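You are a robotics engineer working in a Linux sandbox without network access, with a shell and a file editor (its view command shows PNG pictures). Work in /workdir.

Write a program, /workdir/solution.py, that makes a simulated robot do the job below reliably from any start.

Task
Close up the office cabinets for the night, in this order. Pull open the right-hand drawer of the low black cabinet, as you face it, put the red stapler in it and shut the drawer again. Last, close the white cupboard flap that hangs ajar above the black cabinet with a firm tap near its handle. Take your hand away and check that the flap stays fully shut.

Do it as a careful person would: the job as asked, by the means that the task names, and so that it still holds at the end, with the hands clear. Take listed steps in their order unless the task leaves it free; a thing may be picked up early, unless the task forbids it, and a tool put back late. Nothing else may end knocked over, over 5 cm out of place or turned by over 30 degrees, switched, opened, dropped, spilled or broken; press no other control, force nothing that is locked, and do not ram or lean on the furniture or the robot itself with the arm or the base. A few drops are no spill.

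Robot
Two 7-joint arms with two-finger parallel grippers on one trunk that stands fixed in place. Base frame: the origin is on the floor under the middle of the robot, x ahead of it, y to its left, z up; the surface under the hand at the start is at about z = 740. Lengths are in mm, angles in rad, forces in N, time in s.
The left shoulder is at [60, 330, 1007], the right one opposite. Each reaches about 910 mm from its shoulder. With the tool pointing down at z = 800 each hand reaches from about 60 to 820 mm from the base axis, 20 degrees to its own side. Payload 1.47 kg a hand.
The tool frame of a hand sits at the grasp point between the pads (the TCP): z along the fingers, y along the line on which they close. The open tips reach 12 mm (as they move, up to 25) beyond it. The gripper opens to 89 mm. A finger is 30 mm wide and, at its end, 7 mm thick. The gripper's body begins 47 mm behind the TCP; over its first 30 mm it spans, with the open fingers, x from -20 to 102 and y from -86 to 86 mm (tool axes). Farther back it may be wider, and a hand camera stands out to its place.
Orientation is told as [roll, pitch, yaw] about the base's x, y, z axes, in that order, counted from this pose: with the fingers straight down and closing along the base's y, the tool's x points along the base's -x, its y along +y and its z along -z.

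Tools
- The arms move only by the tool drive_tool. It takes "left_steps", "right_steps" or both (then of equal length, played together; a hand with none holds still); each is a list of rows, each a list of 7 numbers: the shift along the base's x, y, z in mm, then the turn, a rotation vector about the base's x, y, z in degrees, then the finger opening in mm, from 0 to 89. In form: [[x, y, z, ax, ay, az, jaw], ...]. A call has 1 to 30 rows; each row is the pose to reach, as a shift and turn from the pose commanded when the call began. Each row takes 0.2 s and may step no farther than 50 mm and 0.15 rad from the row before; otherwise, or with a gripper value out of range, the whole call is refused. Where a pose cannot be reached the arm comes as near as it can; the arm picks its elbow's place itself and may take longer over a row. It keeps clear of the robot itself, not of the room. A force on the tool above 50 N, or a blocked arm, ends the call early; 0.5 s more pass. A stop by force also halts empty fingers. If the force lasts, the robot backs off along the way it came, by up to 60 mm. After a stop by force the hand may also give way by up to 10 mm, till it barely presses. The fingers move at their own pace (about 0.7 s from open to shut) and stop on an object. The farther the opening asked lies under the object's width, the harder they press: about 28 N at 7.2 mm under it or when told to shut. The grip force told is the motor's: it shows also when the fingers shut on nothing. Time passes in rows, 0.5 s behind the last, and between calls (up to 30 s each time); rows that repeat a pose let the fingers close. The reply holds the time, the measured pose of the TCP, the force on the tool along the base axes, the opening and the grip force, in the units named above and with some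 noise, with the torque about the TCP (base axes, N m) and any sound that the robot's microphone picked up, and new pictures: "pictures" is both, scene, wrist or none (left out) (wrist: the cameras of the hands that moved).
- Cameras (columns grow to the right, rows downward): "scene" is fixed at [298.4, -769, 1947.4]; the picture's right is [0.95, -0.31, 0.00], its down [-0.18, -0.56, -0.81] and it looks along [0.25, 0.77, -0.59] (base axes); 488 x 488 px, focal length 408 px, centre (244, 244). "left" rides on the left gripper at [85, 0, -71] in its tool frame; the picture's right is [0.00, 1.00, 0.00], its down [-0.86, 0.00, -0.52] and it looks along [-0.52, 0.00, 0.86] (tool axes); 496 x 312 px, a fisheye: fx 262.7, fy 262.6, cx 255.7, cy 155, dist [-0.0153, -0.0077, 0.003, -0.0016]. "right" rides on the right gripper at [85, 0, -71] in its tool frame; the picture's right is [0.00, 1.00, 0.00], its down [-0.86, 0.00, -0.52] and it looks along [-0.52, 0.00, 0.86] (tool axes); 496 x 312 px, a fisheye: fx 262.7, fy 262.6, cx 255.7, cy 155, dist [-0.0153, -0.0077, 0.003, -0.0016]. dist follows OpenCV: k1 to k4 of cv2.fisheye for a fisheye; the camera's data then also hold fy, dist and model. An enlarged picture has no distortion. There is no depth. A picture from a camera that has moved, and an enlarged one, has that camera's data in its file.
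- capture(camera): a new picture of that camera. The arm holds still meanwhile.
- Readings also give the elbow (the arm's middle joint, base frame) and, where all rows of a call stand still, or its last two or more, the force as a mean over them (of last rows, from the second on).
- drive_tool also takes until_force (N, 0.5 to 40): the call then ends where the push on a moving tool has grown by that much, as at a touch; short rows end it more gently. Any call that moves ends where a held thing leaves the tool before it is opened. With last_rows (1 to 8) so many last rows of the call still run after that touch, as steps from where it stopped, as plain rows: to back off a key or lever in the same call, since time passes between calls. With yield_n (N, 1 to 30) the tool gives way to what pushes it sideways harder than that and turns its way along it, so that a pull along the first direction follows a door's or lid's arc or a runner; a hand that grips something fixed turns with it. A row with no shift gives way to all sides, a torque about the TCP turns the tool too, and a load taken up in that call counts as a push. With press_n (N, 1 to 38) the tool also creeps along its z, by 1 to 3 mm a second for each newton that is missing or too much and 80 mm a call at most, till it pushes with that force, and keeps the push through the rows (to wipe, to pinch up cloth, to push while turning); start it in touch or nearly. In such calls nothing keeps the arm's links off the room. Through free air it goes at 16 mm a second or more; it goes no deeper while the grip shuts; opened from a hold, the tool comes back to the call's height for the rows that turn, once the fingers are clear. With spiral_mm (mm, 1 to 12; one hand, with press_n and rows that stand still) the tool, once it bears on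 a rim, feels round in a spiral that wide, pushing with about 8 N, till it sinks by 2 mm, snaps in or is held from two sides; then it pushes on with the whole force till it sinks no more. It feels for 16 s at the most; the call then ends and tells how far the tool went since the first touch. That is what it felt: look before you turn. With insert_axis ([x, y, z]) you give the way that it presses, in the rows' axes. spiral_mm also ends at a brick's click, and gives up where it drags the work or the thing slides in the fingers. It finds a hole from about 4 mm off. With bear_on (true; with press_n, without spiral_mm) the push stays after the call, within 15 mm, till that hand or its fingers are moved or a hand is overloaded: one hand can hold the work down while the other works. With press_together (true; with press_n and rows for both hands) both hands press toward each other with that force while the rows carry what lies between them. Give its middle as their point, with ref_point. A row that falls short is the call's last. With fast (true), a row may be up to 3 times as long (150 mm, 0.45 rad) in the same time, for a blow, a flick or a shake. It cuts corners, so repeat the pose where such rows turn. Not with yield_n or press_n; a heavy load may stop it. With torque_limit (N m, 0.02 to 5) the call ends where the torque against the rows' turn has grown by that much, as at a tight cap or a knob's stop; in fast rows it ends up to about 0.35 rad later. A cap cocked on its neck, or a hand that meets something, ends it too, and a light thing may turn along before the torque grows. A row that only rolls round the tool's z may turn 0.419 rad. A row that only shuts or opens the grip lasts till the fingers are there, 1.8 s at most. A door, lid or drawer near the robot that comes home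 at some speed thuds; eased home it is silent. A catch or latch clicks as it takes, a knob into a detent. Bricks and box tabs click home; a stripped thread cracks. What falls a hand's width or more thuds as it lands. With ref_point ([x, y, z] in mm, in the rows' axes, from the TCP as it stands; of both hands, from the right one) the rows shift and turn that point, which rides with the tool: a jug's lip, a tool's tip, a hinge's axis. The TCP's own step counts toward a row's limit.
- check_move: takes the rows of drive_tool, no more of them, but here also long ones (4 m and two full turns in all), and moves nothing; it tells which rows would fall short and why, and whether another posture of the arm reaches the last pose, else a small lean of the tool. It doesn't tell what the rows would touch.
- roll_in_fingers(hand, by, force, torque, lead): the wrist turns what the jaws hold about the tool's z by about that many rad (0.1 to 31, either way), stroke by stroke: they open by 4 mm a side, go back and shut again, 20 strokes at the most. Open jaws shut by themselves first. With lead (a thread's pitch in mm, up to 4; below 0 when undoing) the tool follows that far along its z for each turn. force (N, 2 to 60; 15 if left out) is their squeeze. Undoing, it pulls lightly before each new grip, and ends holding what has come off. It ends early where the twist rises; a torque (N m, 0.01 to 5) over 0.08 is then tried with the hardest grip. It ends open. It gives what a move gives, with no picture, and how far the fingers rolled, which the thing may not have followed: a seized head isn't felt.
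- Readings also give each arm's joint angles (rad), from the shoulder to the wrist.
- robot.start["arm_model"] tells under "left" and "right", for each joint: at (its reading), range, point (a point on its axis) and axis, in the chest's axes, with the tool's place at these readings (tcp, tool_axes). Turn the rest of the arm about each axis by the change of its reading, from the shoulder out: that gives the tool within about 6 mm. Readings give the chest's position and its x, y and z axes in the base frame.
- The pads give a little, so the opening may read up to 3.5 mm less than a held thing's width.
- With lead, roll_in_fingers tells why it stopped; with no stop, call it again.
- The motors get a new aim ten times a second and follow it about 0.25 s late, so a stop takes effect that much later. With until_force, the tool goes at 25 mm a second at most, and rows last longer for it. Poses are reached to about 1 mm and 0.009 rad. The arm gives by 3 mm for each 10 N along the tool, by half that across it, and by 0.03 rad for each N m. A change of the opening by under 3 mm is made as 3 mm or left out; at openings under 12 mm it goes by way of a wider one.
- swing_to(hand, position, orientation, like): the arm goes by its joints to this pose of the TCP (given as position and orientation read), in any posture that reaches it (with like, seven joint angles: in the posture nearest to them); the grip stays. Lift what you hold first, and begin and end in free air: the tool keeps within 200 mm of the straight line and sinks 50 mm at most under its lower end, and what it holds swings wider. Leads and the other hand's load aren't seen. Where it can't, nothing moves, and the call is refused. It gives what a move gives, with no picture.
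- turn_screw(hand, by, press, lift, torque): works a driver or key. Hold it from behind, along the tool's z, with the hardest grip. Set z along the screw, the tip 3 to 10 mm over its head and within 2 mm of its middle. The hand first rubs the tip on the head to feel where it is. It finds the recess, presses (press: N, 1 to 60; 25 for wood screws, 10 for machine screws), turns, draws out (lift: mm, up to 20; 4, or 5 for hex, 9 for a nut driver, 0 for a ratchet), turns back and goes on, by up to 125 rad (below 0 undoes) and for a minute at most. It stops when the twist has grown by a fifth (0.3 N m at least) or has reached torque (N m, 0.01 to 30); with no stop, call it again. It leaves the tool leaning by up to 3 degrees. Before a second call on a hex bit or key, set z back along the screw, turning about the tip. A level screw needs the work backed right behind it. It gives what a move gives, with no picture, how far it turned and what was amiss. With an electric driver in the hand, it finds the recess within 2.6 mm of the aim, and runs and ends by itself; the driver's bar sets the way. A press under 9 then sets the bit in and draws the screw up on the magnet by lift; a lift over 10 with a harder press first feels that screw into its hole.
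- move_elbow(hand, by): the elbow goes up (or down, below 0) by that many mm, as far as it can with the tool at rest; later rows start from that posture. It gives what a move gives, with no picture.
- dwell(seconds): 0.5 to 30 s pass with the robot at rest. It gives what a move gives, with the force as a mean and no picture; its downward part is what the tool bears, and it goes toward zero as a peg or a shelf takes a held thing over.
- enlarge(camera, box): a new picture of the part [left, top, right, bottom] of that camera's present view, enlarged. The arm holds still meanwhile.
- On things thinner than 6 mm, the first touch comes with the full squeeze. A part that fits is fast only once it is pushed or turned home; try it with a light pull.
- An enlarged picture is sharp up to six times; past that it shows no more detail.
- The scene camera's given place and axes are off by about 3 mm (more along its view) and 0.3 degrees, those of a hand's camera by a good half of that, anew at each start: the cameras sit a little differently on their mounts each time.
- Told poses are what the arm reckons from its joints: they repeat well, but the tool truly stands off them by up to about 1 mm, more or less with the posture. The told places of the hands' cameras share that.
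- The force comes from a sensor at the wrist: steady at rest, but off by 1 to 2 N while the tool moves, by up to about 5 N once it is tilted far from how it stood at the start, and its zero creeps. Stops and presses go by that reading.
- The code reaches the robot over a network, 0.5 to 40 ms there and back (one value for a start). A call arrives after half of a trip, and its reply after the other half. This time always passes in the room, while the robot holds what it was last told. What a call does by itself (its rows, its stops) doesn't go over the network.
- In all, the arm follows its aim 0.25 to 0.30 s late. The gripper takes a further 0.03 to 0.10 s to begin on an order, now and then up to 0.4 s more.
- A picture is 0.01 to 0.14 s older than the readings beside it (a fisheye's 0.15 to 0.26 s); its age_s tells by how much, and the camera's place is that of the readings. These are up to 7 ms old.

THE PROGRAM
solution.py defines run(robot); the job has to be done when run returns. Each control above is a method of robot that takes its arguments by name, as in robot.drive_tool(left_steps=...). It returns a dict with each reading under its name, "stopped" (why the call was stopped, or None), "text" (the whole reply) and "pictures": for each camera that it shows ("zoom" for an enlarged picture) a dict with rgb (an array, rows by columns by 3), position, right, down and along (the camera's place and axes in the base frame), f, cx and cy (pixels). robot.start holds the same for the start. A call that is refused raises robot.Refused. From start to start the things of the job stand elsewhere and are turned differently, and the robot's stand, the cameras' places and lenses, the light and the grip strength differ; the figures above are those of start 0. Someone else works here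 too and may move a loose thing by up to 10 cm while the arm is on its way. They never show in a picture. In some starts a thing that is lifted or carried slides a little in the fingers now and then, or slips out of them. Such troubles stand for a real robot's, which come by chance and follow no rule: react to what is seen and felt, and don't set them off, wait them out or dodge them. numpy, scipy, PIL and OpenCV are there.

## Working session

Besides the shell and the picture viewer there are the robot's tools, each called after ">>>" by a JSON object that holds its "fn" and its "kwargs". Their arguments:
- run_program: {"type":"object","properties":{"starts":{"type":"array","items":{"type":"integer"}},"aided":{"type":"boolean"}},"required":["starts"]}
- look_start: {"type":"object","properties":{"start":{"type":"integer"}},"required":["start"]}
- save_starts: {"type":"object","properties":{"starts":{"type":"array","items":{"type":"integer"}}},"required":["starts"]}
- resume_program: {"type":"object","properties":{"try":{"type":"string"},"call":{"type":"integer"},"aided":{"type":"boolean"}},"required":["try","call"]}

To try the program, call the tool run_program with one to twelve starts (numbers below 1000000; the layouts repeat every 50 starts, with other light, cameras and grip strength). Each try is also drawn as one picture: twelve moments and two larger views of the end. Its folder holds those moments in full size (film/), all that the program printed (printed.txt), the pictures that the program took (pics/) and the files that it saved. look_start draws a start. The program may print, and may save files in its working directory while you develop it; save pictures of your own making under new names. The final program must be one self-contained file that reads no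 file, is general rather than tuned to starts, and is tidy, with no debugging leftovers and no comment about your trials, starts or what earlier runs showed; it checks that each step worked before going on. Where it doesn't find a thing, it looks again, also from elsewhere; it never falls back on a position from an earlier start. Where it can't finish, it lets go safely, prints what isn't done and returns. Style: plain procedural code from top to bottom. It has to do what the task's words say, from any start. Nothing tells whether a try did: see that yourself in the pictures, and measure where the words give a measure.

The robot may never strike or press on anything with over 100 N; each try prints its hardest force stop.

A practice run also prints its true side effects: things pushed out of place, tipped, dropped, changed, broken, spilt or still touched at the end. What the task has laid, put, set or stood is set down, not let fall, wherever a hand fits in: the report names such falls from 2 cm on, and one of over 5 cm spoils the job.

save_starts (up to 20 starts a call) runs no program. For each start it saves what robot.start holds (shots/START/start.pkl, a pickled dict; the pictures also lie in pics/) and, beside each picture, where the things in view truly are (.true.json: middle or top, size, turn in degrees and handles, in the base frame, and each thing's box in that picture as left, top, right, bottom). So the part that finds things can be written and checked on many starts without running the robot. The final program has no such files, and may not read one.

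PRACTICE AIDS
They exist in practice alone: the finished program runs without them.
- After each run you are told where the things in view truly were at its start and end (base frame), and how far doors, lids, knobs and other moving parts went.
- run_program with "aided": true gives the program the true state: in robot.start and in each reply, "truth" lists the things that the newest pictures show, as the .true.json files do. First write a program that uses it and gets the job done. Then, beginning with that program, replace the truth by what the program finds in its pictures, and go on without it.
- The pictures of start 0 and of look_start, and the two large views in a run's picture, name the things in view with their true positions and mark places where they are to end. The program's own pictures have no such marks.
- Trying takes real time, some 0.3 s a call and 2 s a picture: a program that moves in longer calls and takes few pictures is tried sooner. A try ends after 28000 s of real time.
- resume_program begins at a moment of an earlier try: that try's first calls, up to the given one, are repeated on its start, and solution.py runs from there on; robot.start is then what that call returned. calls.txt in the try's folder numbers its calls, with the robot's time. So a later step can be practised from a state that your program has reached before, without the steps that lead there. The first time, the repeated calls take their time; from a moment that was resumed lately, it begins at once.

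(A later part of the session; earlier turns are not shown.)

```bash
cd /workdir && sed -n 1,420p solution.py
```

```text
"""Close up the office cabinets: stapler into the right-hand drawer, then tap the flap shut.

The left arm does the work. Places are told in the cabinet's frame: its origin is on the
floor under the middle of the shut drawer's handle, x runs to the right along the front,
y into the cabinet and z up. Where that frame stands is found from pictures at each run.
Lengths are in mm; headings, pitches and rolls are in degrees.
"""
from contextlib import suppress
from itertools import accumulate, chain, islice, product
from types import SimpleNamespace

import cv2
import numpy as np
from scipy import ndimage
from scipy.optimize import least_squares, minimize
from scipy.spatial.transform import Rotation

# Sizes of the furniture and the stapler.
COUNTER_Z = 955.0
DRAWER_FLOOR_Z = 812.0
HANDLE_Z = 858.0
HANDLE_LENGTH = 200.0
HANDLE_STANDOFF = 30.0
WALL_Y = 222.0
FLAP_HINGE_Z = 1778.0
FLAP_HEIGHT = 413.0
FLAP_MIDDLE_X = -204.0
FLAP_WIDTH = 604.0
FLAP_HANDLE_DOWN = 358.0
FLAP_AJAR = 20.0
STAPLER_LENGTH = 150.0
STAPLER_WIDTH = 38.0
STAPLER_BOX = (-STAPLER_LENGTH / 2, STAPLER_LENGTH / 2, -STAPLER_WIDTH / 2, STAPLER_WIDTH / 2, 0, 61)
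# The stapler's top falls from its mouth to its hinge: up to which x it has which height.
STAPLER_STEPS = [(10, 61), (35, 57), (55, 52), (75, 47)]

# What the arm keeps clear of, as boxes: x from, x to, y from, y to, z from, z to.
FIXED_BOXES = {
    "counter": (-1130, 600, 15, 600, 912, COUNTER_Z),
    "fronts": (-1130, 600, HANDLE_STANDOFF, 600, 0, 912),
    "other handles": (-1130, -230, -8, 30, 0, 870),
    "door handle": (100, 230, -8, 30, 0, 760),
    "papers": (-890, -250, 20, 230, COUNTER_Z, 967),
    "binders": (-1130, -460, WALL_Y, 600, 900, 1290),
    "archive": (-460, -20, 250, 600, 900, 1200),
    "cupboards": (-1130, 105, WALL_Y, 600, 1360, 2400),
    "wall": (105, 820, WALL_Y, 600, 900, 2400),
    "tall cupboard": (-2000, -1120, WALL_Y, 600, 0, 2400),
    "bottles": (157, 475, 105, 190, 900, 1270),
    "side table": (-15, 655, -1700, -228, 0, 742),
}
# The robot's own plate, mast and head, in the base frame.
ROBOT_BOXES = [(-170, 150, -460, 460, 0, 745), (-145, -65, -40, 40, 0, 1500), (-190, 30, -130, 130, 1450, 1750)]

# The arm as balls: link, middle (from the shoulder, with the arm upright) and radius.
ARM_BALLS = np.array([
    (1, 0, -70, 0, 60), (1, 0, -70, 70, 60), (1, 0, 0, 110, 60), (1, 0, 0, 180, 58),
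    (2, 15, -15, 235, 60), (2, 52, -25, 293, 60), (2, 52, 25, 293, 60),
    (3, 52, 80, 293, 58), (3, 10, 80, 340, 58), (3, -25, 65, 390, 58),
    (3, -25, 0, 390, 58), (3, -25, 0, 450, 55),
    (4, -25, 10, 510, 55), (4, -25, 55, 565, 55), (4, -25, 65, 635, 52),
    (5, -25, 0, 635, 52), (5, -60, 0, 670, 52), (5, -101, 0, 630, 52), (5, -101, 0, 685, 50),
], float)
# The hand without its fingers as balls: middle (tool axes) and radius.
HAND_BALLS = np.array([
    (0, -30, -68, 36), (0, 0, -68, 34), (0, 30, -68, 36), (0, -22, -115, 44), (0, 22, -115, 44),
    (0, 0, -160, 48), (0, 50, -165, 18), (-44, 0, -100, 30), (88, 0, -80, 30), (55, 0, -108, 18),
], float)
NO_LOAD = np.zeros((0, 4))
LEAST_GAP = 3.0
LEAST_ELBOW_BEND = 0.68
JOINT_MARGIN = 0.08
LARGEST_TURN = 2.6


class Trouble(Exception):
    """A step can't be finished."""


# ---------------------------------------------------------------- poses

def frame(position=(0, 0, 0), heading=0.0):
    """The upright frame at a position, turned about z by heading."""
    result = np.eye(4)
    result[:3, :3] = Rotation.from_euler("z", heading, degrees=True).as_matrix()
    result[:3, 3] = position
    return result


def hand_pose(position, heading, pitch, roll=0.0):
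    """The tool pointing along heading and pitch below level; at roll 0 its camera is on top."""
    result = frame(position)
    angles = [heading, pitch + 90, roll + 180]
    result[:3, :3] = Rotation.from_euler("ZYZ", angles, degrees=True).as_matrix()
    return result


def shifted(pose, by):
    return frame(by) @ pose


def backed(pose, distance):
    """The pose drawn back along the tool's own z."""
    return pose @ frame((0, 0, -distance))


def turned_about(pose, point, angle):
    """The pose turned about the upright line through a point."""
    return frame(point, angle) @ shifted(pose, -point)


def carry(pose, points):
    """Points given in a frame, told in that frame's parent."""
    return np.asarray(points, float) @ pose[:3, :3].T + pose[:3, 3]


def turn_between(start, end):
    return Rotation.from_matrix(end[:3, :3] @ start[:3, :3].T).as_rotvec()


def steps_through(start, poses, step=40.0):
    """Straight lines from start through the poses, cut into steps that a row can make."""
    result = []
    for end in poses:
        shift, turn = end[:3, 3] - start[:3, 3], turn_between(start, end)
        count = int(max(np.linalg.norm(shift) / step, np.linalg.norm(turn) / step * 300)) + 1
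        parts = np.arange(1, count + 1)[:, None] / count
        steps = np.tile(start, (count, 1, 1))
        steps[:, :3, 3] += parts * shift
        steps[:, :3, :3] = Rotation.from_rotvec(parts * turn).as_matrix() @ start[:3, :3]
        result.extend(steps)
        start = end
    return result


def flap_frame(angle):
    """At the middle of the flap's hinge: x along it, y into the panel, z up the panel."""
    result = frame((FLAP_MIDDLE_X, WALL_Y, FLAP_HINGE_Z))
    result[:3, :3] = Rotation.from_euler("x", -angle, degrees=True).as_matrix()
    return result


# ---------------------------------------------------------------- the arm's model

def joint_moves(axes, points, angles):
    """How each link is moved when the joints turn by these angles."""
    moves = np.tile(np.eye(4), (len(angles), 1, 1))
    moves[:, :3, :3] = Rotation.from_rotvec(axes * np.array(angles)[:, None]).as_matrix()
    moves[:, :3, 3] = points - np.einsum("nij,nj->ni", moves[:, :3, :3], points)
    return np.array(list(accumulate(moves, np.matmul)))


def moved_axes(moves, axes, points):
    turns = moves[:, :3, :3]
    return (np.einsum("nij,nj->ni", turns, axes),
            np.einsum("nij,nj->ni", turns, points) + moves[:, :3, 3])


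def tool_pose(arm, joints):
    return joint_moves(arm.axes, arm.points, joints)[-1] @ arm.tool


def upright_arm(start, side):
    """An arm's joint axes and tool in the base frame, with all joints at zero."""
    model = start["arm_model"][side]
    axes, points = np.array(model["axis"]), np.array(model["point"]) + start["chest position"]
    axes /= np.linalg.norm(axes, axis=1, keepdims=True)
    tool = frame(np.add(model["tcp"], start["chest position"]))
    tool[:3, :3] = Rotation.from_matrix(np.transpose(model["tool_axes"])).as_matrix()
    moves = joint_moves(axes, points, -np.array(model["at"]))
    axes, points = moved_axes(moves, axes, points)
    return SimpleNamespace(axes=axes, points=points, tool=moves[-1] @ tool,
                           range=np.array(model["range"]))


def hand_balls(jaw):
    """The hand with its fingers at this opening as balls, in the tool's axes."""
    tip = 25 - 13 * (jaw / 89) ** 2
    finger = np.array([(-11, 4, tip - 4, 5), (11, 4, tip - 4, 5), (-9, 7, tip - 18, 8),
                       (9, 7, tip - 18, 8), (0, 10, tip - 44, 16), (0, 30, tip - 78, 16)])
    finger[:, 1] += jaw / 2
    return np.vstack([HAND_BALLS, finger, finger * (1, -1, 1, 1)])


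def body_balls(arm, joints, jaw, load=NO_LOAD):
    """Middles (base frame) and radii of the balls that cover an arm, its hand and its load."""
    moves = joint_moves(arm.axes, arm.points, joints)
    own = moves[ARM_BALLS[:, 0].astype(int)]
    links = np.einsum("nij,nj->ni", own[:, :3, :3], ARM_BALLS[:, 1:4] + arm.points[0])
    hand = np.vstack([hand_balls(jaw), load])
    middles = np.vstack([links + own[:, :3, 3], carry(moves[-1] @ arm.tool, hand[:, :3])])
    return middles, np.r_[ARM_BALLS[:, 4], hand[:, 3]]


def next_posture(arm, joints, goal):
    """The joints that the arm takes on a short step to goal (base frame), or None."""
    start = joints
    for _ in range(8):
        moves = joint_moves(arm.axes, arm.points, joints)
        tool = moves[-1] @ arm.tool
        miss = np.r_[(goal[:3, 3] - tool[:3, 3]) / 300, turn_between(tool, goal)]
        if np.linalg.norm(miss) < 0.003:
            inside = np.abs(joints - arm.range.mean(1)) < np.ptp(arm.range, axis=1) / 2 - JOINT_MARGIN
            smooth = np.abs(joints - start).max() < 0.6
            return joints if inside.all() and smooth and joints[3] > LEAST_ELBOW_BEND else None
        axes, points = moved_axes(moves, arm.axes, arm.points)
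        jacobian = np.vstack([np.cross(axes, tool[:3, 3] - points).T / 300, axes.T])
        joints = joints + jacobian.T @ np.linalg.solve(jacobian @ jacobian.T + 1e-3 * np.eye(6), miss)
    return None


# ---------------------------------------------------------------- keeping clear

def room_boxes(job):
    """The furniture and the things on it as they are now: name, (frame, box in that frame)."""
    drawer, flap = frame((0, -job.drawer_out, 0)), flap_frame(job.flap_angle)
    half_flap, half_handle = FLAP_WIDTH / 2, HANDLE_LENGTH / 2 + 6
    boxes = {name: (np.eye(4), box) for name, box in FIXED_BOXES.items()}
    boxes.update({
        "drawer front": (drawer, (-216, 216, HANDLE_STANDOFF, 66, 783, 914)),
        "drawer handle": (drawer, (-half_handle, half_handle, -6, 30, HANDLE_Z - 6, HANDLE_Z + 6)),
        "drawer left": (drawer, (-210, -180, 50, 500, 783, 900)),
        "drawer right": (drawer, (180, 210, 50, 500, 783, 900)),
        "drawer floor": (drawer, (-210, 210, 50, 500, 783, DRAWER_FLOOR_Z)),
        "flap": (flap, (-half_flap, half_flap, 0, 20, -FLAP_HEIGHT, 0)),
        "flap handle": (flap, (-half_handle, half_handle, -38, 0,
                               -FLAP_HANDLE_DOWN - 7, -FLAP_HANDLE_DOWN + 7)),
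        "colour meter": (frame((105, -496, 740), -60), (-70, 70, -92, 92, 0, 232)),
    })
    if job.punch is not None:
        boxes["punch"] = (job.punch, (-60, 60, -55, 55, 0, 55))
        boxes["punch lever"] = (job.punch, (-58, 58, -55, 5, 0, 83))
    if job.stapler is not None:
        boxes["stapler"] = (job.stapler, STAPLER_BOX)
    return boxes


def packed(boxes):
    """A list of (frame, box) as three arrays: the inverse frames, the low corners, the high corners."""
    frames, sizes = (np.array(part, float) for part in zip(*boxes))
    return np.linalg.inv(frames), sizes[:, 0::2], sizes[:, 1::2]


def obstacles(job, without=()):
    """The boxes that are in the left arm's way now, placed in the base frame."""
    other = body_balls(job.arms["right"], job.now["right_joint angles"], 89)[0]
    own = [*ROBOT_BOXES, np.ravel([other.min(0) - 60, other.max(0) + 60], "F")]
    room = [(job.cabinet @ place, box) for name, (place, box) in room_boxes(job).items() if name not in without]
    return packed(room + [(np.eye(4), box) for box in own])


def gap(boxes, middles, radii):
    """The least distance between the balls (base frame) and the boxes."""
    frames, lows, highs = boxes
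    local = middles @ frames[:, :3, :3].transpose(0, 2, 1) + frames[:, None, :3, 3]
    outside = np.maximum(np.maximum(lows[:, None] - local, local - highs[:, None]), 0)
    return (np.linalg.norm(outside, axis=2) - radii).min()


def rehearse(job, joints, poses, jaw, without=(), load=NO_LOAD):
    """The joints after a move through the poses; None if it is out of reach or not clear."""
    if joints is None:
        return None
    arm, boxes = job.arms["left"], obstacles(job, without)
    start = tool_pose(arm, joints)
    least = min(LEAST_GAP, gap(boxes, *body_balls(arm, joints, jaw, load)) - 1)
    poses = [job.cabinet @ pose for pose in poses]
    if any(np.linalg.norm(turn_between(*leg)) > LARGEST_TURN for leg in zip([start, *poses], poses)):
        return None
    for step in steps_through(start, poses, 25.0):
        joints = next_posture(arm, joints, step)
        if joints is None or gap(boxes, *body_balls(arm, joints, jaw, load)) < least:
            return None
    return joints


# ---------------------------------------------------------------- moving

TOOL_AT_ZERO = np.diag([-1.0, 1.0, -1.0])
TRAVEL_Z = 1120.0
OVERVIEW = hand_pose((-90, -100, 1190), 45, 30)


def told_pose(job, side="left"):
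    """A tool's measured pose in the base frame."""
    pose = frame(job.now[side + "_position"])
    pose[:3, :3] = Rotation.from_euler("xyz", job.now[side + "_orientation"]).as_matrix() @ TOOL_AT_ZERO
    return pose


def hand(job):
    """The left tool's measured pose in the cabinet's frame."""
    return np.linalg.inv(job.cabinet) @ told_pose(job)


def joints_now(job, side="left"):
    return np.array(job.now[side + "_joint angles"])


def play(job, side, steps, jaw, **options):
    """Drive a tool over steps in the base frame. Returns why it was stopped, or None."""
    start = told_pose(job, side)
    for first in range(0, len(steps), 30):
        part = steps[first:first + 30]
        rows = [np.r_[step[:3, 3] - start[:3, 3], np.degrees(turn_between(start, step)), jaw].tolist()
                for step in part]
        job.now = job.robot.drive_tool(**{side + "_steps": rows}, **options)
        if job.now["stopped"]:
            break
        start = part[-1]
    return job.now["stopped"]


def drive(job, poses, step=40.0, **options):
    """Drive the left tool through poses in the cabinet's frame."""
    steps = steps_through(told_pose(job), [job.cabinet @ pose for pose in poses], step)
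    return play(job, "left", steps, job.jaw, **options)


def set_jaw(job, opening, **options):
    """Open or shut the fingers with the tool at rest. Returns the opening reached."""
    job.jaw = float(opening)
    play(job, "left", [told_pose(job)] * 3, job.jaw, **options)
    return job.now["left_grip_width"]


def supposing(job, **changes):
    """A copy of what is known, with changes, to plan a later move in."""
    return SimpleNamespace(**{**vars(job), **changes})


def at_travel_height(pose):
    return shifted(pose, (0, 0, max(0.0, TRAVEL_Z - pose[2, 3])))


def ways_to(job, goal, lead_in):
    """Lists of poses that end at goal, the plainest first. Some go by the lead-in poses."""
    here = hand(job)
    up = [at_travel_height(here), at_travel_height(goal)]
    yield [goal]
    if lead_in:
        yield [*lead_in, goal]
    yield [up[0], goal]
    yield [*up, goal]
    yield [shifted(goal, (0, 0, min(here[2, 3], TRAVEL_Z) - goal[2, 3])), goal]
    yield [up[0], OVERVIEW, *lead_in, goal]
    halfway = shifted(here, (goal[:3, 3] - here[:3, 3]) / 2 + (0, -60, -20))
    for roll in (-90, 90):
        yield [halfway @ frame(heading=roll), *lead_in, goal]


def detours_to(job, goal):
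    """Ways to goal by one pose that is drawn at random near the middle of the straight way."""
    steps, chance = steps_through(hand(job), [goal], 10.0), np.random.default_rng(0)
    for roll in (0, 180) * 20:
        middle = shifted(steps[len(steps) // 2], chance.normal((0, -30, 30), 70))
        yield [middle @ frame(heading=roll), goal]


def first_clear(job, ways, jaw, without=()):
    """The first way that is clear and the joints at its end, or (None, None)."""
    for way in ways:
        joints = rehearse(job, joints_now(job), way, jaw, without)
        if joints is not None:
            return way, joints
    return None, None


def plan_way(job, goal, jaw, lead_in=()):
    return first_clear(job, ways_to(job, goal, lead_in), jaw)


def follow(job, way, jaw=None):
    """Drive along a planned way through free air and make sure that the tool got there."""
    job.jaw = job.jaw if jaw is None else float(jaw)
    for poses, tolerance in ((way, 3.0), (way[-1:], 10.0)):
        stopped = drive(job, poses)
        if stopped:
            raise Trouble(f"the arm was stopped on its way: {stopped}")
        if np.linalg.norm(hand(job)[:3, 3] - way[-1][:3, 3]) < tolerance:
            return
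    raise Trouble("the arm did not get to its place")


def travel(job, goal):
    """Go to goal and open the fingers. False, with nothing moved, if there is no clear way."""
    way, _ = first_clear(job, chain(ways_to(job, goal, ()), detours_to(job, goal)), 89.0)
    if way:
        follow(job, way, 89.0)
    return way is not None


def swing_elbow(job, like):
    """Bring the left arm toward a posture, with the tool ending where it is, if the way is clear."""
    boxes, postures = obstacles(job), np.linspace(joints_now(job), like, 20)
    if all(gap(boxes, *body_balls(job.arms["left"], joints, job.jaw)) > LEAST_GAP for joints in postures):
        with suppress(job.robot.Refused):
            job.now = job.robot.swing_to(hand="left", position=list(job.now["left_position"]),
                                         orientation=list(job.now["left_orientation"]), like=like.tolist())


def go_to_overview(job):
    """Go to where the hand's camera overlooks the cabinet, in the posture it had there first."""
    if not travel(job, OVERVIEW):
        raise Trouble("there is no clear way for the arm")
    if job.posture is None:
        job.posture = joints_now(job)
    # A swing that is refused as a whole may be made in two halves.
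    for part in (1.0, 0.5, 1.0):
        change = job.posture - joints_now(job)
        if np.abs(change).max() > 0.25:
            swing_elbow(job, joints_now(job) + part * change)


def withdraw(job, ways, without):
    """Draw the hand back from the things named in without, by the first clear way."""
    way, _ = first_clear(job, ways, job.jaw, without)
    if way:
        follow(job, way)
```

```bash
cd /workdir && sed -n 420,800p solution.py
```

```text
def park_right_arm(job):
    """Turn the right arm outward about its shoulder, out of the way and out of the view."""
    shoulder, pose = job.arms["right"].points[0], told_pose(job, "right")
    arc = [turned_about(pose, shoulder, -turn) for turn in (25, 50)]
    play(job, "right", steps_through(pose, arc), 89.0)


# ---------------------------------------------------------------- pictures

RED = np.array([1.0, -1.0, 0.0])
BLUE = np.array([0.0, -1.2, 1.0])
# Where else to look from: a shift and a turn of the hand.
OTHER_VIEWS = [((70, 0, 0), 0), ((100, -20, 0), -10), ((-60, -40, 40), 10), ((0, -80, 60), 0)]


def look(job):
    """A picture from the left hand's camera, taken once the arm has come to rest."""
    job.now = job.robot.dwell(seconds=0.5)
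    return job.robot.capture(camera="left")["pictures"]["left"]


def pictures_from(job, *views):
    """Pictures from these poses and, for as long as more are asked for, from others near them."""
    for (shift, turn), view in product([((0, 0, 0), 0), *OTHER_VIEWS], views):
        if travel(job, shifted(turned_about(view, view[:3, 3], turn), shift)):
            yield look(job)


def camera_axes(picture):
    return np.array([picture["right"], picture["down"], picture["along"]])


def bent(picture, angle):
    """How far from the centre, in focal lengths, a ray at this angle meets the picture."""
    if picture.get("model") != "fisheye":
        return np.tan(np.minimum(angle, 1.5))
    angle = np.minimum(angle, 1.5)
    return angle * np.polyval([*picture["dist"][::-1], 1.0], angle ** 2)


def project(picture, points):
    """The pixels (column, row) at which points in the base frame are seen."""
    local = (points - picture["position"]) @ camera_axes(picture).T
    aside = np.hypot(local[..., 0], local[..., 1]) + 1e-9
    scale = bent(picture, np.arctan2(aside, local[..., 2])) / aside
    focal = np.array([picture["f"], picture.get("fy", picture["f"])])
    return local[..., :2] * scale[..., None] * focal + (picture["cx"] - 0.5, picture["cy"] - 0.5)


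def sight_lines(picture, pixels):
    """Unit directions in the base frame along which these pixels look."""
    focal = np.array([picture["f"], picture.get("fy", picture["f"])])
    flat = (pixels - np.array([picture["cx"] - 0.5, picture["cy"] - 0.5])) / focal
    aside = np.linalg.norm(flat, axis=-1, keepdims=True) + 1e-9
    angles = np.linspace(0, 1.4, 500)
    angle = np.interp(aside, bent(picture, angles), angles)
    return np.concatenate([flat / aside * np.sin(angle), np.cos(angle)], -1) @ camera_axes(picture)


def log_brightness(picture, blur):
    return np.log(cv2.GaussianBlur(picture["rgb"].mean(2).astype(np.float32), (0, 0), blur) + 6)


def values_at(job, picture, image, points):
    """What an image made from the picture holds where points in the cabinet's frame are seen."""
    pixels = project(picture, carry(job.cabinet, points))
    return ndimage.map_coordinates(image, [pixels[..., 1], pixels[..., 0]], order=1, mode="nearest")


def hidden_by_arms(job, picture):
    """Which pixels the arms and fingers may cover, and the picture's rim, all with a margin."""
    height, width = picture["rgb"].shape[:2]
    lines = sight_lines(picture, np.dstack(np.meshgrid(np.arange(width), np.arange(height))))
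    hidden = np.ones((height, width), bool)
    hidden[1:-1, 1:-1] = False
    for side, arm in job.arms.items():
        middles, radii = body_balls(arm, joints_now(job, side), job.now[side + "_grip_width"])
        middles += (told_pose(job, side) - tool_pose(arm, joints_now(job, side)))[:3, 3]
        for middle, radius in zip(middles - picture["position"], radii):
            if np.linalg.norm(middle) > 2 * radius:
                hidden |= lines @ middle > np.sqrt(middle @ middle - radius ** 2)
    return cv2.dilate(hidden.astype(np.uint8), np.ones((15, 15))) > 0


def coloured_patches(picture, colour):
    """The border pixels of the patches of a colour (weights of red, green, blue), strongest first."""
    rgb = cv2.GaussianBlur(picture["rgb"].astype(np.float32), (0, 0), 0.9)
    excess = rgb @ colour
    cores, count = ndimage.label(ndimage.binary_opening(excess > 0.25 * (rgb.max(2) + 12), iterations=2))
    weights = ndimage.sum(excess, cores, np.arange(1, count + 1))
    for label in np.argsort(-weights)[:6] + 1:
        core = cores == label
        level = np.percentile(excess[core], 70)
        patches = ndimage.label(ndimage.binary_opening(excess > 0.45 * level, np.ones((3, 3))))[0]
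        patch = patches == np.bincount(patches[core], patches[core] > 0).argmax()
        if 80 < patch.sum() < patch.size / 3:
            yield np.argwhere(patch & ~ndimage.binary_erosion(patch))[:, ::-1]


def outline_of(job, picture, pixels, hidden):
    """How far a patch reaches in each direction across the line of sight to it.

    Directions in which something hidden may be cutting the patch short are marked as cut,
    and so are a few that lie between such directions.
    """
    lines = sight_lines(picture, pixels) @ job.cabinet[:3, :3]
    sight = lines.mean(0) / np.linalg.norm(lines.mean(0))
    lengthwise = np.linalg.svd(lines - np.outer(lines @ sight, sight), full_matrices=False)[2][0]
    around = np.radians(np.arange(0, 360, 10))
    directions = np.outer(np.cos(around), lengthwise) + np.outer(np.sin(around), np.cross(sight, lengthwise))
    reach = lines @ directions.T / (lines @ sight)[:, None]
    outermost = reach > reach.max(0) - 1 / picture["f"]
    cut = outermost[hidden[pixels[:, 1], pixels[:, 0]]].any(0)
    return SimpleNamespace(eye=carry(np.linalg.inv(job.cabinet), picture["position"]), sight=sight,
                           lengthwise=lengthwise, directions=directions, reach=reach.max(0),
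                           cut=ndimage.grey_closing(cut, 7, mode="wrap"))


def outline_misfit(outline, points):
    """By how many mm the hull of the points stands out from the outline, in each direction."""
    lines = points - outline.eye
    depth = np.maximum(lines @ outline.sight, 20)
    misfit = ((lines @ outline.directions.T / depth[:, None]).max(0) - outline.reach) * depth.mean()
    return np.where(outline.cut, np.minimum(misfit, 0), misfit)


# ---------------------------------------------------------------- finding the cabinet

# How light the room's parts look, from 0 for the black fronts to 1 for white.
SHADES = {"counter": 0.18, "fronts": 0.0, "binders": 0.48, "archive": 0.18, "cupboards": 1.0,
          "flap": 1.0, "wall": 1.0, "tall cupboard": 1.0, "bottles": 0.8}
# Further parts that show where the cabinet stands: their frame, box and shade.
LANDMARKS = {
    "floor": (frame(), (-3000, 820, -3000, 600, -50, 0), 0.18),
    "end wall": (frame(), (820, 900, -3000, 600, 0, 900), 0.58),
    "window": (frame(), (820, 900, -3000, 600, 900, 2400), 1.1),
    "table top": (frame(), (-15, 655, -1700, -228, 715, 742), 0.33),
    "price list": (frame((-368, 122, COUNTER_Z), 84), (-75, 75, -105, 105, 0, 8), 1.0),
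    "service log": (frame((-738, 122, COUNTER_Z)), (-140, 140, -100, 100, 0, 12), 0.7),
    "meter's head": (frame((105, -496, 740), -60), (-60, 60, -75, 60, 110, 230), 0.85),
}
OTHER_SHADE = 0.7
LEAST_ROOM_MATCH = 0.5
LEAST_HANDLE_CONTRAST = 0.35


def shade_samples(job, picture, spacing):
    """The eye, and a grid of sight lines past the arms with the standardised brightness on each."""
    free = np.argwhere(~hidden_by_arms(job, picture)[spacing // 2::spacing, spacing // 2::spacing])
    rows, columns = (free * spacing + spacing // 2).T
    brightness = log_brightness(picture, spacing / 4)[rows, columns]
    return (picture["position"], sight_lines(picture, np.c_[columns, rows]),
            (brightness - brightness.mean()) / brightness.std())


def room_view(job, picture):
    """A picture's coarse and fine samples. The arms must still stand as they do in it."""
    return [shade_samples(job, picture, spacing) for spacing in (20, 5)]


def likeness(parts, samples, places, heading):
    """For each place of the cabinet, how well the room's dark and white parts match one picture."""
    eye, lines, brightness = samples
    turn, nearest, shades = frame(heading=heading)[:3, :3], np.inf, OTHER_SHADE
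    for to_box, low, high, shade in parts:
        eyes = carry(to_box, (eye - places) @ turn).T[:, :, None]
        slowness = 1 / (to_box[:3, :3] @ turn.T @ lines.T + 1e-9)[:, None]
        first, second = ((side[:, None, None] - eyes) * slowness for side in (low, high))
        enter, leave = np.minimum(first, second).max(0), np.maximum(first, second).min(0)
        hit = (0 < enter) & (enter < leave) & (enter < nearest)
        nearest, shades = np.where(hit, enter, nearest), np.where(hit, shade, shades)
    return shades @ brightness / len(brightness) / (shades.std(1) + 0.02)


def rough_cabinet(job, views):
    """The cabinet's frame to a few cm from the room's dark and white parts, and how well they match."""
    room = room_boxes(job)
    frames, boxes, shades = zip(*[(*room[name], shade) for name, shade in SHADES.items()], *LANDMARKS.values())
    parts = list(zip(*packed(zip(frames, boxes)), shades))
    coarse, fine = zip(*views)

    def mismatch(pictures, places, heading):
        return -np.mean([likeness(parts, samples, places, heading) for samples in pictures], 0)

    stands = np.array(list(product(range(-900, 301, 60), range(-800, -300, 60), [0])))
    guesses = []
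    for heading in range(-120, 121, 6):
        places = carry(frame(heading=heading), -stands)
        scores = mismatch(coarse, places, heading)
        guesses.append((scores.min(), *places[scores.argmin(), :2], heading))
    fits = [minimize(lambda guess: mismatch(fine, np.array([[*guess[:2], 0]]), guess[2])[0], first,
                     method="Nelder-Mead", options={"initial_simplex": first + np.diag([40, 40, 4, 0])[:, :3],
                                                    "xatol": 0.5, "fatol": 1e-3})
            for first in np.array(sorted(guesses))[:4, 1:]]
    best = min(fits, key=lambda fit: fit.fun)
    return frame((*best.x[:2], 0), best.x[2]), -best.fun


def handle_contrast(job, picture, image, guesses):
    """How clearly a bright bow handle stands out at each guess of (x, y, heading)."""
    bar = [((x, 0, HANDLE_Z), (0, 11, 0)) for x in np.linspace(-88, 88, 17)]
    posts = [((x, y, HANDLE_Z), (11, 0, 0)) for x in (-100, 100) for y in (11, 15, 19, 23, 27)]
    middles, aside = np.array(bar + posts).transpose(1, 0, 2)
    points = np.array([middles, middles - aside, middles + aside])
    turns = Rotation.from_euler("z", guesses[:, 2:], degrees=True).as_matrix()
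    points = np.einsum("gij,spj->sgpi", turns, points) + (guesses * (1, 1, 0))[:, None]
    on, *beside = values_at(job, picture, image, points)
    return (on - np.maximum(*beside)).mean(1)


def find_handle(job, view, xs, ys, headings):
    """The pose on the floor under the drawer's handle, sought near these guesses."""
    guesses = np.array(list(product(xs, ys, headings)), float)
    for picture in pictures_from(job, view):
        image = log_brightness(picture, 1.2)
        first = guesses[handle_contrast(job, picture, image, guesses).argmax()]
        fit = minimize(lambda guess: -handle_contrast(job, picture, image, guess[None])[0], first,
                       method="Nelder-Mead",
                       options={"initial_simplex": first + np.diag([2, 2, 1, 0])[:, :3], "xatol": 0.05})
        if -fit.fun > LEAST_HANDLE_CONTRAST:
            return frame((*fit.x[:2], 0), fit.x[2])
    raise Trouble("the drawer's handle is not to be seen")


def find_cabinet(job):
    """Find the cabinet roughly with all cameras, then closely by its drawer's handle."""
    cameras = ("scene", "left", "right")
    at_start = supposing(job, now=job.robot.start)
    views = [room_view(at_start, job.robot.start["pictures"][camera]) for camera in cameras]
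    for _ in range(3):
        cabinet, match = rough_cabinet(job, views)
        if match > LEAST_ROOM_MATCH:
            job.cabinet, near = cabinet, range(-60, 61, 4)
            with suppress(Trouble):
                job.cabinet = cabinet @ find_handle(job, OVERVIEW, near, near, range(-8, 9, 2))
                go_to_overview(job)
                return
        views += [room_view(job, job.robot.capture(camera=camera)["pictures"][camera]) for camera in cameras]
    raise Trouble("the cabinet is not to be seen")


def measure_drawer(job):
    view = shifted(OVERVIEW, (0, -0.7 * job.drawer_out, 0))
    job.drawer_out = max(0.0, -find_handle(job, view, range(-12, 13, 4), range(-380, 21, 3), [0])[1, 3])


# ---------------------------------------------------------------- finding the stapler and the hole punch

# The red arm's cross-sections from mouth to hinge: x, half width, z of bottom, shoulder and top.
RED_ARM_SECTIONS = [(-67, 7, 48, 55, 56), (-60, 14.5, 49, 55, 59), (-32, 17, 45, 54, 59), (0, 17.6, 40, 52, 57.5),
                    (35, 17, 35, 46, 51), (67, 15, 31, 39.5, 43), (71, 7, 32, 40, 41)]
RED_ARM = np.array([(x, side * share * half, z) for x, half, *heights in RED_ARM_SECTIONS
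                    for share, z in zip((1, 1, 0.55), heights) for side in (-1, 1)])
BLUE_LEVER = np.array([(side * x, y, z) for x, y, z in [(49, -62, 84), (54, -40, 75), (49, 37, 41), (50, -23, 36)]
                       for side in (-1, 1)])
LARGEST_MISFIT = 4.0


def resting(roll):
    """The stapler's frame when it rests at the origin, upright (roll 0) or on a side (roll 90 or -90)."""
    pose = frame((0, 0, STAPLER_WIDTH / 2 if roll else 25))
    pose[:3, :3] = Rotation.from_euler("x", roll, degrees=True).as_matrix()
    return pose @ frame((0, 0, -25))


def fit_outline(outline, shape, rest, surface):
    """The poses of a shape resting on a surface that fit the outline, end for end, with their misfits."""
    points = carry(rest, shape)
    ends = outline.sight + 0.01 * np.outer((-1, 1), outline.lengthwise)
    ends = outline.eye + ends * (surface + points[:, 2].mean() - outline.eye[2]) / np.minimum(ends[:, 2:], -0.05)
    along = np.degrees(np.arctan2(*(ends[1] - ends[0])[1::-1]))

    def placed(guess):
        return frame((*guess[:2], surface), guess[2])

    for heading in (along, along + 180):
        middle = ends.mean(0) - carry(frame(heading=heading), points.mean(0))
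        fit = least_squares(lambda guess: outline_misfit(outline, carry(placed(guess), points)),
                            (*middle[:2], heading), max_nfev=30)
        yield np.sqrt(np.sum(fit.fun ** 2) / np.sum(~outline.cut)), placed(fit.x) @ rest


def in_drawer(job, pose):
    """Whether a pose lies on the part of the drawer's floor that can be seen."""
    x, y, z = pose[:3, 3]
    return z < HANDLE_Z and abs(x) < 190 and 50 - job.drawer_out < y < 70


def on_counter(pose):
    x, y, z = pose[:3, 3]
    return z > HANDLE_Z and abs(x) < 500 and 15 < y < 400


def sightings(job, picture, colour, shape, rolls, largest_cut):
    """The poses on the counter or in the drawer in which a coloured shape fits the picture, best first."""
    hidden = hidden_by_arms(job, picture)
    outlines = [outline_of(job, picture, pixels, hidden) for pixels in coloured_patches(picture, colour)]
    fits = [fit for outline, roll, surface in product(outlines, rolls, (COUNTER_Z, DRAWER_FLOOR_Z))
            if outline.cut.mean() < largest_cut for fit in fit_outline(outline, shape, resting(roll), surface)]
    return [pose for misfit, pose in sorted(fits, key=lambda fit: fit[0])
            if (on_counter(pose) and misfit < LARGEST_MISFIT)
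            or (in_drawer(job, pose) and misfit < 2 * LARGEST_MISFIT)]


def stapler_seen(job, picture):
    """Note where the stapler is, and the hole punch beside it, if the picture shows them whole."""
    job.punch = next(iter(sightings(job, picture, BLUE, BLUE_LEVER, [0], 0.3)), job.punch)
    poses = sightings(job, picture, RED, RED_ARM, (0, 90, -90), 0.3)
    job.stapler = next(iter(poses), job.stapler)
    return bool(poses)


def find_stapler(job):
    """Look for the stapler on the counter and in the drawer."""
    go_to_overview(job)
    pictures = pictures_from(job, OVERVIEW, shifted(OVERVIEW, (0, -140, -40)))
    if not any(stapler_seen(job, picture) for picture in pictures):
        raise Trouble("the stapler is not to be seen")


def apart(first, second):
    """How far the stapler's ends lie apart in two poses."""
    ends = [(-STAPLER_LENGTH / 2, 0, 25), (STAPLER_LENGTH / 2, 0, 25)]
    return np.linalg.norm(carry(first, ends) - carry(second, ends), axis=1).max()


def stapler_stayed(job, picture, tolerance=12.0):
    """Whether a close picture shows the stapler where it is expected. If so, its pose is refined."""
    roll = 90 * round(job.stapler[2, 1])
    for pose in sightings(job, picture, RED, RED_ARM, [roll], 0.9):
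        if apart(pose, job.stapler) < tolerance:
            job.stapler = pose
            return True
    return False


def red_extent(picture):
    """The left, top, right and bottom of the strongest red patch in a picture."""
    pixels = next(coloured_patches(picture, RED), np.zeros((1, 2)))
    return np.r_[pixels.min(0), pixels.max(0)]


# ---------------------------------------------------------------- seeing how the flap stands

FLAP_VIEW = hand_pose((-400, -30, 1490), 80, 0)
LEAST_EDGE_CONTRAST = 0.2
LEAST_JOINT_WIDTH = 1.8


def joint_width(job, picture):
    """How wide the dark joint beside the flap's lower right corner looks, in mm.

    It is seen at a slant, so that the flap covers it unless it is fully home.
    """
    xs, zs = np.meshgrid(FLAP_WIDTH / 2 + np.arange(-40, 40, 0.5), np.arange(10, 85) - FLAP_HEIGHT)
    points = carry(flap_frame(0), np.dstack([xs, 0 * xs, zs]))
    profile = values_at(job, picture, picture["rgb"].mean(2), points).mean(0)
    darkness = 1 - profile / ndimage.grey_closing(profile, 50)
    return 20 * ndimage.uniform_filter1d(darkness, 40)[30:-30].max()


def measure_flap(job):
    """Note the flap's angle from where its bright face ends. It is 0 only if the joint shows, too."""
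    angles = np.arange(0, 35, 0.25)
    sides = [[(x, 0, z - FLAP_HEIGHT) for x in range(-280, 281, 10)] for z in (4, -4)]
    points = np.stack([carry(flap_frame(angle), sides) for angle in angles], 1)
    for picture in pictures_from(job, FLAP_VIEW):
        above, below = values_at(job, picture, log_brightness(picture, 1.0), points)
        # Edges lower down in the picture may belong to things on the counter, and count for less.
        contrast = (above - below).mean(1) - 0.005 * angles
        angle = angles[contrast.argmax()]
        if contrast.max() > LEAST_EDGE_CONTRAST:
            shut = angle < 3 and joint_width(job, picture) > LEAST_JOINT_WIDTH
            job.flap_angle = 0.0 if shut else max(angle, 0.5)
            return
    raise Trouble("the flap is not to be seen")


# ---------------------------------------------------------------- the drawer
```

```bash
cd /workdir && sed -n 800,1160p solution.py
```

```text
# ---------------------------------------------------------------- the drawer

DRAWER_PARTS = ("drawer front", "drawer handle", "drawer left", "drawer right", "drawer floor")
DRAWER_OPEN = 300.0
HANDLE_JAW = 38.0


def off_the_handle(grip):
    """The way back from the drawer's handle and up over the drawer."""
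    back = shifted(backed(grip, 45), (0, 0, 5))
    return [back, shifted(back, (-40, 0, 60)), shifted(back, (-60, 0, 160))]


def plan_slide(job, target):
    """A way to the drawer's handle, and a grip on it that can take the drawer to target."""
    after = supposing(job, drawer_out=target)
    for pitch, heading, x in product((20, 30, 10, 45), (70, 60, 80, 50, 90, 105), (-50, -70, 0, 50)):
        grip = backed(hand_pose((x, -job.drawer_out, HANDLE_Z), heading, pitch, 90), 9)
        end = shifted(grip, (0, job.drawer_out - target, 0))
        way, joints = plan_way(job, backed(grip, 50), HANDLE_JAW, off_the_handle(grip)[:0:-1])
        joints = rehearse(job, joints, [grip, end], HANDLE_JAW, DRAWER_PARTS)
        if rehearse(after, joints, off_the_handle(end), HANDLE_JAW, ("drawer handle",)) is not None:
            return way, grip
    raise Trouble("the drawer's handle is out of reach")


def slide_drawer(job, target, overrun, force):
    """Take the handle, slide the drawer till it is out by target, let go and look where it is."""
    way, grip = plan_slide(job, target)
    follow(job, way, HANDLE_JAW)
    drive(job, [grip], until_force=8)
    if 5 < set_jaw(job, 0, yield_n=4) < 16:
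        end = shifted(hand(job), (0, job.drawer_out - target + overrun, 0))
        drive(job, [end], 15.0, until_force=force)
        job.drawer_out = max(0.0, job.drawer_out + grip[1, 3] - hand(job)[1, 3])
    set_jaw(job, HANDLE_JAW)
    withdraw(job, [off_the_handle(hand(job)), off_the_handle(hand(job))[:1]], ("drawer handle",))
    measure_drawer(job)


def open_drawer(job):
    for _ in range(3):
        slide_drawer(job, DRAWER_OPEN, overrun=0, force=25)
        if job.drawer_out > DRAWER_OPEN - 25:
            return
    raise Trouble("the drawer did not open")


def shut_drawer(job):
    for _ in range(3):
        slide_drawer(job, 0.0, overrun=15, force=16)
        if job.drawer_out < 3:
            return
    raise Trouble("the drawer did not shut")


# ---------------------------------------------------------------- the stapler

STAPLER_JAW = 80.0
CARRY_HEIGHT = 12.0
# Kinds of grip, in the stapler's frame: the best point for the TCP, the line along the pads and
# the offsets on it, how much higher the hand may stay, how far it may lean, and by how much the
# pads may stand askew, so that they turn the stapler as they close.
FIRM_GRIP = SimpleNamespace(point=(15, 0, 28), axis=(1, 0, 0), offsets=(-15, 0, 15),
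                            rise=12, lean=6, swivels=[0])
LIGHT_GRIP = SimpleNamespace(point=(0, 0, 47), axis=(0.993, 0, -0.12), offsets=range(-60, 61, 15),
                             rise=8, lean=52, swivels=[0, 13, -13, 25, -25])
SIDE_GRIP = SimpleNamespace(point=(45, 0, 26), axis=(1, 0, 0), offsets=range(-105, 16, 15),
                            rise=22, lean=18, swivels=[0, 13, -13, 25, -25])
PITCHES = (85, 72, 62, 54, 48, 43, 38, 33, 28, 23)
PALM_EDGE = np.array([(-20, y, -47, 0) for y in range(-40, 41, 20)])


def within_reach(job, pose):
    """Whether the wrist can be near enough to the shoulder for this pose."""
    wrist = job.cabinet @ backed(pose, 247)
    offset = wrist[:3, 3] - job.arms["left"].points[0]
    along = offset @ wrist[:3, 2]
    return np.hypot(along, np.sqrt(offset @ offset - along ** 2) - 76) < 641


def hand_clear(job, boxes, pose, balls):
    return gap(boxes, carry(job.cabinet @ pose, balls[:, :3]), balls[:, 3]) > LEAST_GAP


def outward_heading(job, point):
    x, y, _ = point - carry(np.linalg.inv(job.cabinet), job.arms["left"].points[0])
    return np.degrees(np.arctan2(y, x))


def failed_twice(job, in_hand):
    """Whether the stapler, held about like this, has failed to come up twice."""
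    return sum(apart(in_hand, failed) < 9 for failed in job.failed_holds) >= 2


def stapler_grips(job, kind, swivel=0):
    """Grips of a kind that the hand fits into, the best first, each with the stapler's pose in it."""
    outward, grips = outward_heading(job, job.stapler[:3, 3]), []
    for offset, turn, pitch in product(kind.offsets, range(-80, 91, 10), PITCHES):
        point = carry(job.stapler, kind.point + np.multiply(offset, kind.axis))
        held = turned_about(job.stapler, point, swivel)
        grip = hand_pose(point, outward + turn, pitch)
        across = np.cross(grip[:3, 2], held[:3, :3] @ kind.axis)
        across *= np.copysign(1 / np.linalg.norm(across), across @ grip[:3, 1])
        twist = np.degrees(np.arccos(min(1.0, across @ grip[:3, 1])))
        lean = np.degrees(np.arcsin(abs(across[2])))
        grip[:3, :2] = np.column_stack([np.cross(across, grip[:3, 2]), across])
        grip = backed(grip, min(10.0, lean / 3))
        if lean < kind.lean and within_reach(job, shifted(grip, (0, 0, 2 * CARRY_HEIGHT))):
            cost = (lean + lean ** 2 / 100 + abs(offset) + 10 * max(0, abs(kind.point[0] + offset) - 45)
                    + max(0, 72 - pitch) / 2 + twist / 6 + abs(turn) / 10)
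            grips.append((cost, grip, held))
    boxes, balls = obstacles(job, ("stapler",)), np.vstack([hand_balls(STAPLER_JAW), hand_balls(STAPLER_WIDTH)])
    steps = [(STAPLER_BOX[0], end, *STAPLER_BOX[2:5], top) for end, top in STAPLER_STEPS]
    for _, lowest, held in sorted(grips, key=lambda entry: entry[0]):
        body = packed([(job.cabinet @ held, box) for box in steps])
        for grip in (shifted(lowest, (0, 0, rise)) for rise in range(0, kind.rise + 1, 2)):
            if hand_clear(job, body, grip, PALM_EDGE) and hand_clear(job, boxes, grip, balls):
                if not failed_twice(job, np.linalg.inv(grip) @ held):
                    yield grip, held
                break


def drawer_places(job, held):
    """Poses for the stapler in the open part of the drawer, the plainest first."""
    middle = (85 - job.drawer_out) / 2
    spots = product((0, -40, 40, -80), (0, -20, 20, -40), range(-90, 91, 15))
    at_origin = shifted(held, (*-held[:2, 3], -(COUNTER_Z if on_counter(held) else DRAWER_FLOOR_Z)))
    return [frame((x, middle + y, DRAWER_FLOOR_Z), turn) @ at_origin
            for x, y, turn in sorted(spots, key=lambda spot: np.abs(spot) @ (1, 2, 1))]


def handy_places(job):
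    """Poses on the counter, near its edge and in line with the arm, in which the stapler can be gripped firmly."""
    spots = np.array([(-15, 78, COUNTER_Z), (20, 75, COUNTER_Z), (-50, 70, COUNTER_Z)])
    places = (frame(spot, outward_heading(job, spot) + askew + end)
              for askew, spot, end in product((0, 15, -15, 30, -30), spots, (0, 180)))
    return [place for place in places if any(stapler_grips(supposing(job, stapler=place), FIRM_GRIP))]


def off_the_stapler(grip, distance=80.0):
    """The way back from a grip on the stapler, to where the fingers are clear of it."""
    return [backed(grip, distance / 2), shifted(backed(grip, distance), (0, 0, distance / 3.5))]


def plan_carry(job, joints, grip, held, places):
    """The poses that take the stapler, once it is lifted, down to one of the places; or None."""
    in_hand = np.linalg.inv(grip) @ held
    middles = list(product(np.linspace(-58, 58, 6), [0], (24, 42)))
    load = np.c_[carry(in_hand, middles), np.full(len(middles), 24)]
    boxes = obstacles(job, ("stapler", "drawer floor", "counter"))
    lifted = shifted(grip, (0, 0, CARRY_HEIGHT))
    joints = rehearse(job, joints, [lifted], STAPLER_WIDTH, ("stapler",))
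    for place in places if joints is not None else ():
        down = place @ np.linalg.inv(in_hand)
        if not (within_reach(job, down) and hand_clear(job, boxes, down, load + (0, 0, 0, 20))
                and hand_clear(job, boxes, down, hand_balls(STAPLER_JAW) + (0, 0, 0, 6))):
            continue
        height = lifted[2, 3] - down[2, 3]
        way = [shifted(down, (0, 0, height)), shifted(down, (0, 0, min(height, 80)))]
        there = rehearse(job, joints, way, STAPLER_WIDTH, ("stapler",), load)
        back = [*off_the_stapler(down), at_travel_height(off_the_stapler(down)[-1]), OVERVIEW]
        if rehearse(job, there, [down, *back], STAPLER_JAW, ("stapler",)) is not None:
            return [*way, down]
    return None


def choices(job, may_shift):
    """Grips, each with places to carry the stapler to, in the order in which they are wanted.

    Over the drawer it should be held firmly: deep between the pads, on its arm and its base, and a
    little toward the hinge, where it balances. Where the hand can only lean over and pinch its arm,
    it is first shifted to a handier place on the counter. On its side, it is taken near the hinge.
    """
    if job.stapler[2, 2] < 0.5:
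        kinds = [(SIDE_GRIP, False)]
    else:
        kinds = [(FIRM_GRIP, False), *[(LIGHT_GRIP, True)] * may_shift, (LIGHT_GRIP, False)]
    for kind, shift in kinds:
        places = handy_places(job) if shift else None
        for swivel in kind.swivels:
            for grip, held in islice(stapler_grips(job, kind, swivel), 40):
                yield grip, held, places if shift else drawer_places(job, held)


def plan_stapler(job, may_shift):
    """A way to the stapler, a grip, the stapler's pose in the hand, and a way to carry it; or None."""
    for grip, held, places in choices(job, may_shift):
        near, ready = off_the_stapler(grip)
        way, joints = plan_way(job, ready, STAPLER_JAW)
        joints = rehearse(job, joints, [near, grip], STAPLER_JAW, ("stapler",))
        onward = plan_carry(job, joints, grip, held, places)
        if onward:
            return way, grip, np.linalg.inv(grip) @ held, onward
    return None


def close_in(job, grip):
    """Bring the open fingers around the stapler, looking before each step. False if it has moved."""
    on_stapler = np.linalg.inv(job.stapler) @ grip
    for distance in (45, 0):
        if not stapler_stayed(job, look(job)):
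            return False
        if drive(job, [backed(job.stapler @ on_stapler, distance)], until_force=4):
            return False
    return stapler_stayed(job, look(job))


def lift_stapler(job, in_hand):
    """Grip the stapler and lift it a little. True if it is held as planned and has not slid."""
    width = set_jaw(job, 0)
    job.stapler, gripped = hand(job) @ in_hand, look(job)
    if not (30 < width < 68 and stapler_stayed(job, gripped, tolerance=30.0)):
        return False
    if drive(job, [shifted(hand(job), (0, 0, CARRY_HEIGHT))]):
        return False
    slide = np.abs(red_extent(look(job)) - red_extent(gripped)).max()
    return slide < 8 and abs(job.now["left_grip_width"] - width) < 2


def holding(job):
    return job.jaw == 0 and job.now["left_grip_width"] > 15


def lower_stapler(job):
    """Lower the stapler, if it is held, till it touches."""
    if holding(job):
        drive(job, [shifted(hand(job), (0, 0, DRAWER_FLOOR_Z + 15 - hand(job)[2, 3]))], 10.0, until_force=4)


def carry_stapler(job, way):
    """Carry the stapler and set it down. If it touches early, it hangs askew and is laid over first."""
    drive(job, way[:-1], 25.0)
    lower_stapler(job)
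    height, nearly_down = hand(job)[2, 3], way[-1][2, 3] + 20
    if holding(job) and nearly_down < height < COUNTER_Z:
        drive(job, [shifted(hand(job), (0, 0, nearly_down - height))], 3.0, yield_n=1, until_force=25)
        lower_stapler(job)


def let_go(job):
    set_jaw(job, STAPLER_JAW)
    withdraw(job, [off_the_stapler(hand(job), distance) for distance in (80, 60, 40)], ("stapler",))


def move_stapler(job, way, grip, in_hand, onward):
    """One go at taking the stapler and setting it down. Ends with a look at where it is."""
    follow(job, way, STAPLER_JAW)
    if close_in(job, grip):
        if lift_stapler(job, in_hand):
            carry_stapler(job, onward)
            job.slipped = not holding(job)
            if job.slipped:
                print("The stapler slipped out of the fingers.")
        else:
            job.failed_holds.append(in_hand)
            # A hold that may not bear the stapler will do to slide it along the counter, unless it has rolled.
            if job.now["left_grip_width"] > 30 and on_counter(onward[-1] @ in_hand):
                drive(job, [shifted(onward[-1], (0, 0, hand(job)[2, 3] - onward[-1][2, 3]))], until_force=8)
            lower_stapler(job)
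        job.stapler = hand(job) @ in_hand
        let_go(job)
    else:
        withdraw(job, [way[-1:]], ("stapler",))
        if stapler_seen(job, look(job)):
            return
    find_stapler(job)


def put_stapler_away(job):
    """Move the stapler till it lies in the drawer. If it has fallen in, take it up and set it down."""
    find_stapler(job)
    for attempt in range(12):
        inside = in_drawer(job, job.stapler)
        if inside and not job.slipped:
            break
        plan = plan_stapler(job, may_shift=attempt < 7 and not inside)
        if plan is None:
            break
        move_stapler(job, *plan)
    if not in_drawer(job, job.stapler):
        raise Trouble("no grip within reach brought the stapler into the drawer")
    job.stapler = None


# ---------------------------------------------------------------- the flap

TAP_DOWN = 305.0
TAP_RUN_UP = 25.0
FLAP_PARTS = ("flap", "flap handle", "cupboards")


def plan_tap(job, follow_through):
    """A way to the flap, and a stroke above its handle: where it meets the flap and where it ends."""
    for heading, pitch, x in product((80, 70, 60), (0, -8), (-15, -45)):
        first, last = (carry(flap_frame(angle), (x, 0, -TAP_DOWN)) for angle in (job.flap_angle, 0))
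        direction = flap_frame(job.flap_angle / 2)[:3, 1]
        pose = hand_pose((0, 0, 0), heading, pitch)
        corners = carry(pose, list(product((-15, 15), (-7, 7), [25])))
        pose = shifted(pose, (0, -corners[:, 1].max(), 0))
        ready = shifted(pose, first - TAP_RUN_UP * direction)
        end = shifted(pose, last + follow_through * direction)
        way, joints = plan_way(job, ready, job.jaw, [backed(ready, 50)])
        if rehearse(job, joints, [end], 0, FLAP_PARTS) is not None:
            return way, [shifted(pose, first + 8 * direction), end]
    raise Trouble("the flap is out of reach")


def tap_flap_shut(job):
    go_to_overview(job)
    measure_flap(job)
    for follow_through in (20.0, 20.0, 23.0, 26.0):
        way, poses = plan_tap(job, follow_through)
        follow(job, way, 0)
        ready = told_pose(job)
        stroke = steps_through(ready, [job.cabinet @ pose for pose in poses], 55.0)
        if play(job, "left", [*stroke, stroke[-1], *stroke[-2::-1], ready], 0.0, fast=True):
            follow(job, way[-1:])
        job.now = job.robot.dwell(seconds=2)
        measure_flap(job)
        if job.flap_angle == 0:
            return
    raise Trouble("the flap does not stay shut")


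# ---------------------------------------------------------------- the job

STEPS = [("find the cabinet", find_cabinet), ("open the drawer", open_drawer),
         ("put the stapler in the drawer", put_stapler_away), ("shut the drawer", shut_drawer),
         ("tap the flap shut", tap_flap_shut)]


def trouble_in(job, step):
    """Do a step. If it fails, let go, take the hand back to the overview and return what went wrong."""
    try:
        step(job)
    except (Trouble, job.robot.Refused) as trouble:
        if job.cabinet is not None:
            with suppress(Trouble, job.robot.Refused):
                lower_stapler(job)
                let_go(job)
                go_to_overview(job)
        return trouble
    return None


def run(robot):
    arms = {side: upright_arm(robot.start, side) for side in ("left", "right")}
    job = SimpleNamespace(robot=robot, now=robot.start, arms=arms, jaw=89.0, posture=None, cabinet=None,
                          drawer_out=0.0, flap_angle=FLAP_AJAR, stapler=None, punch=None,
                          failed_holds=[], slipped=False)
    park_right_arm(job)
    for done, (_, step) in enumerate(STEPS):
        # A step that fails is given a second go.
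        trouble = trouble_in(job, step) and trouble_in(job, step)
        if trouble:
            print(f"Stopped: {trouble}. Not done: {', '.join(name for name, _ in STEPS[done:])}.")
            return
    print("Done: the stapler is in the shut drawer, and the flap stays shut.")
```

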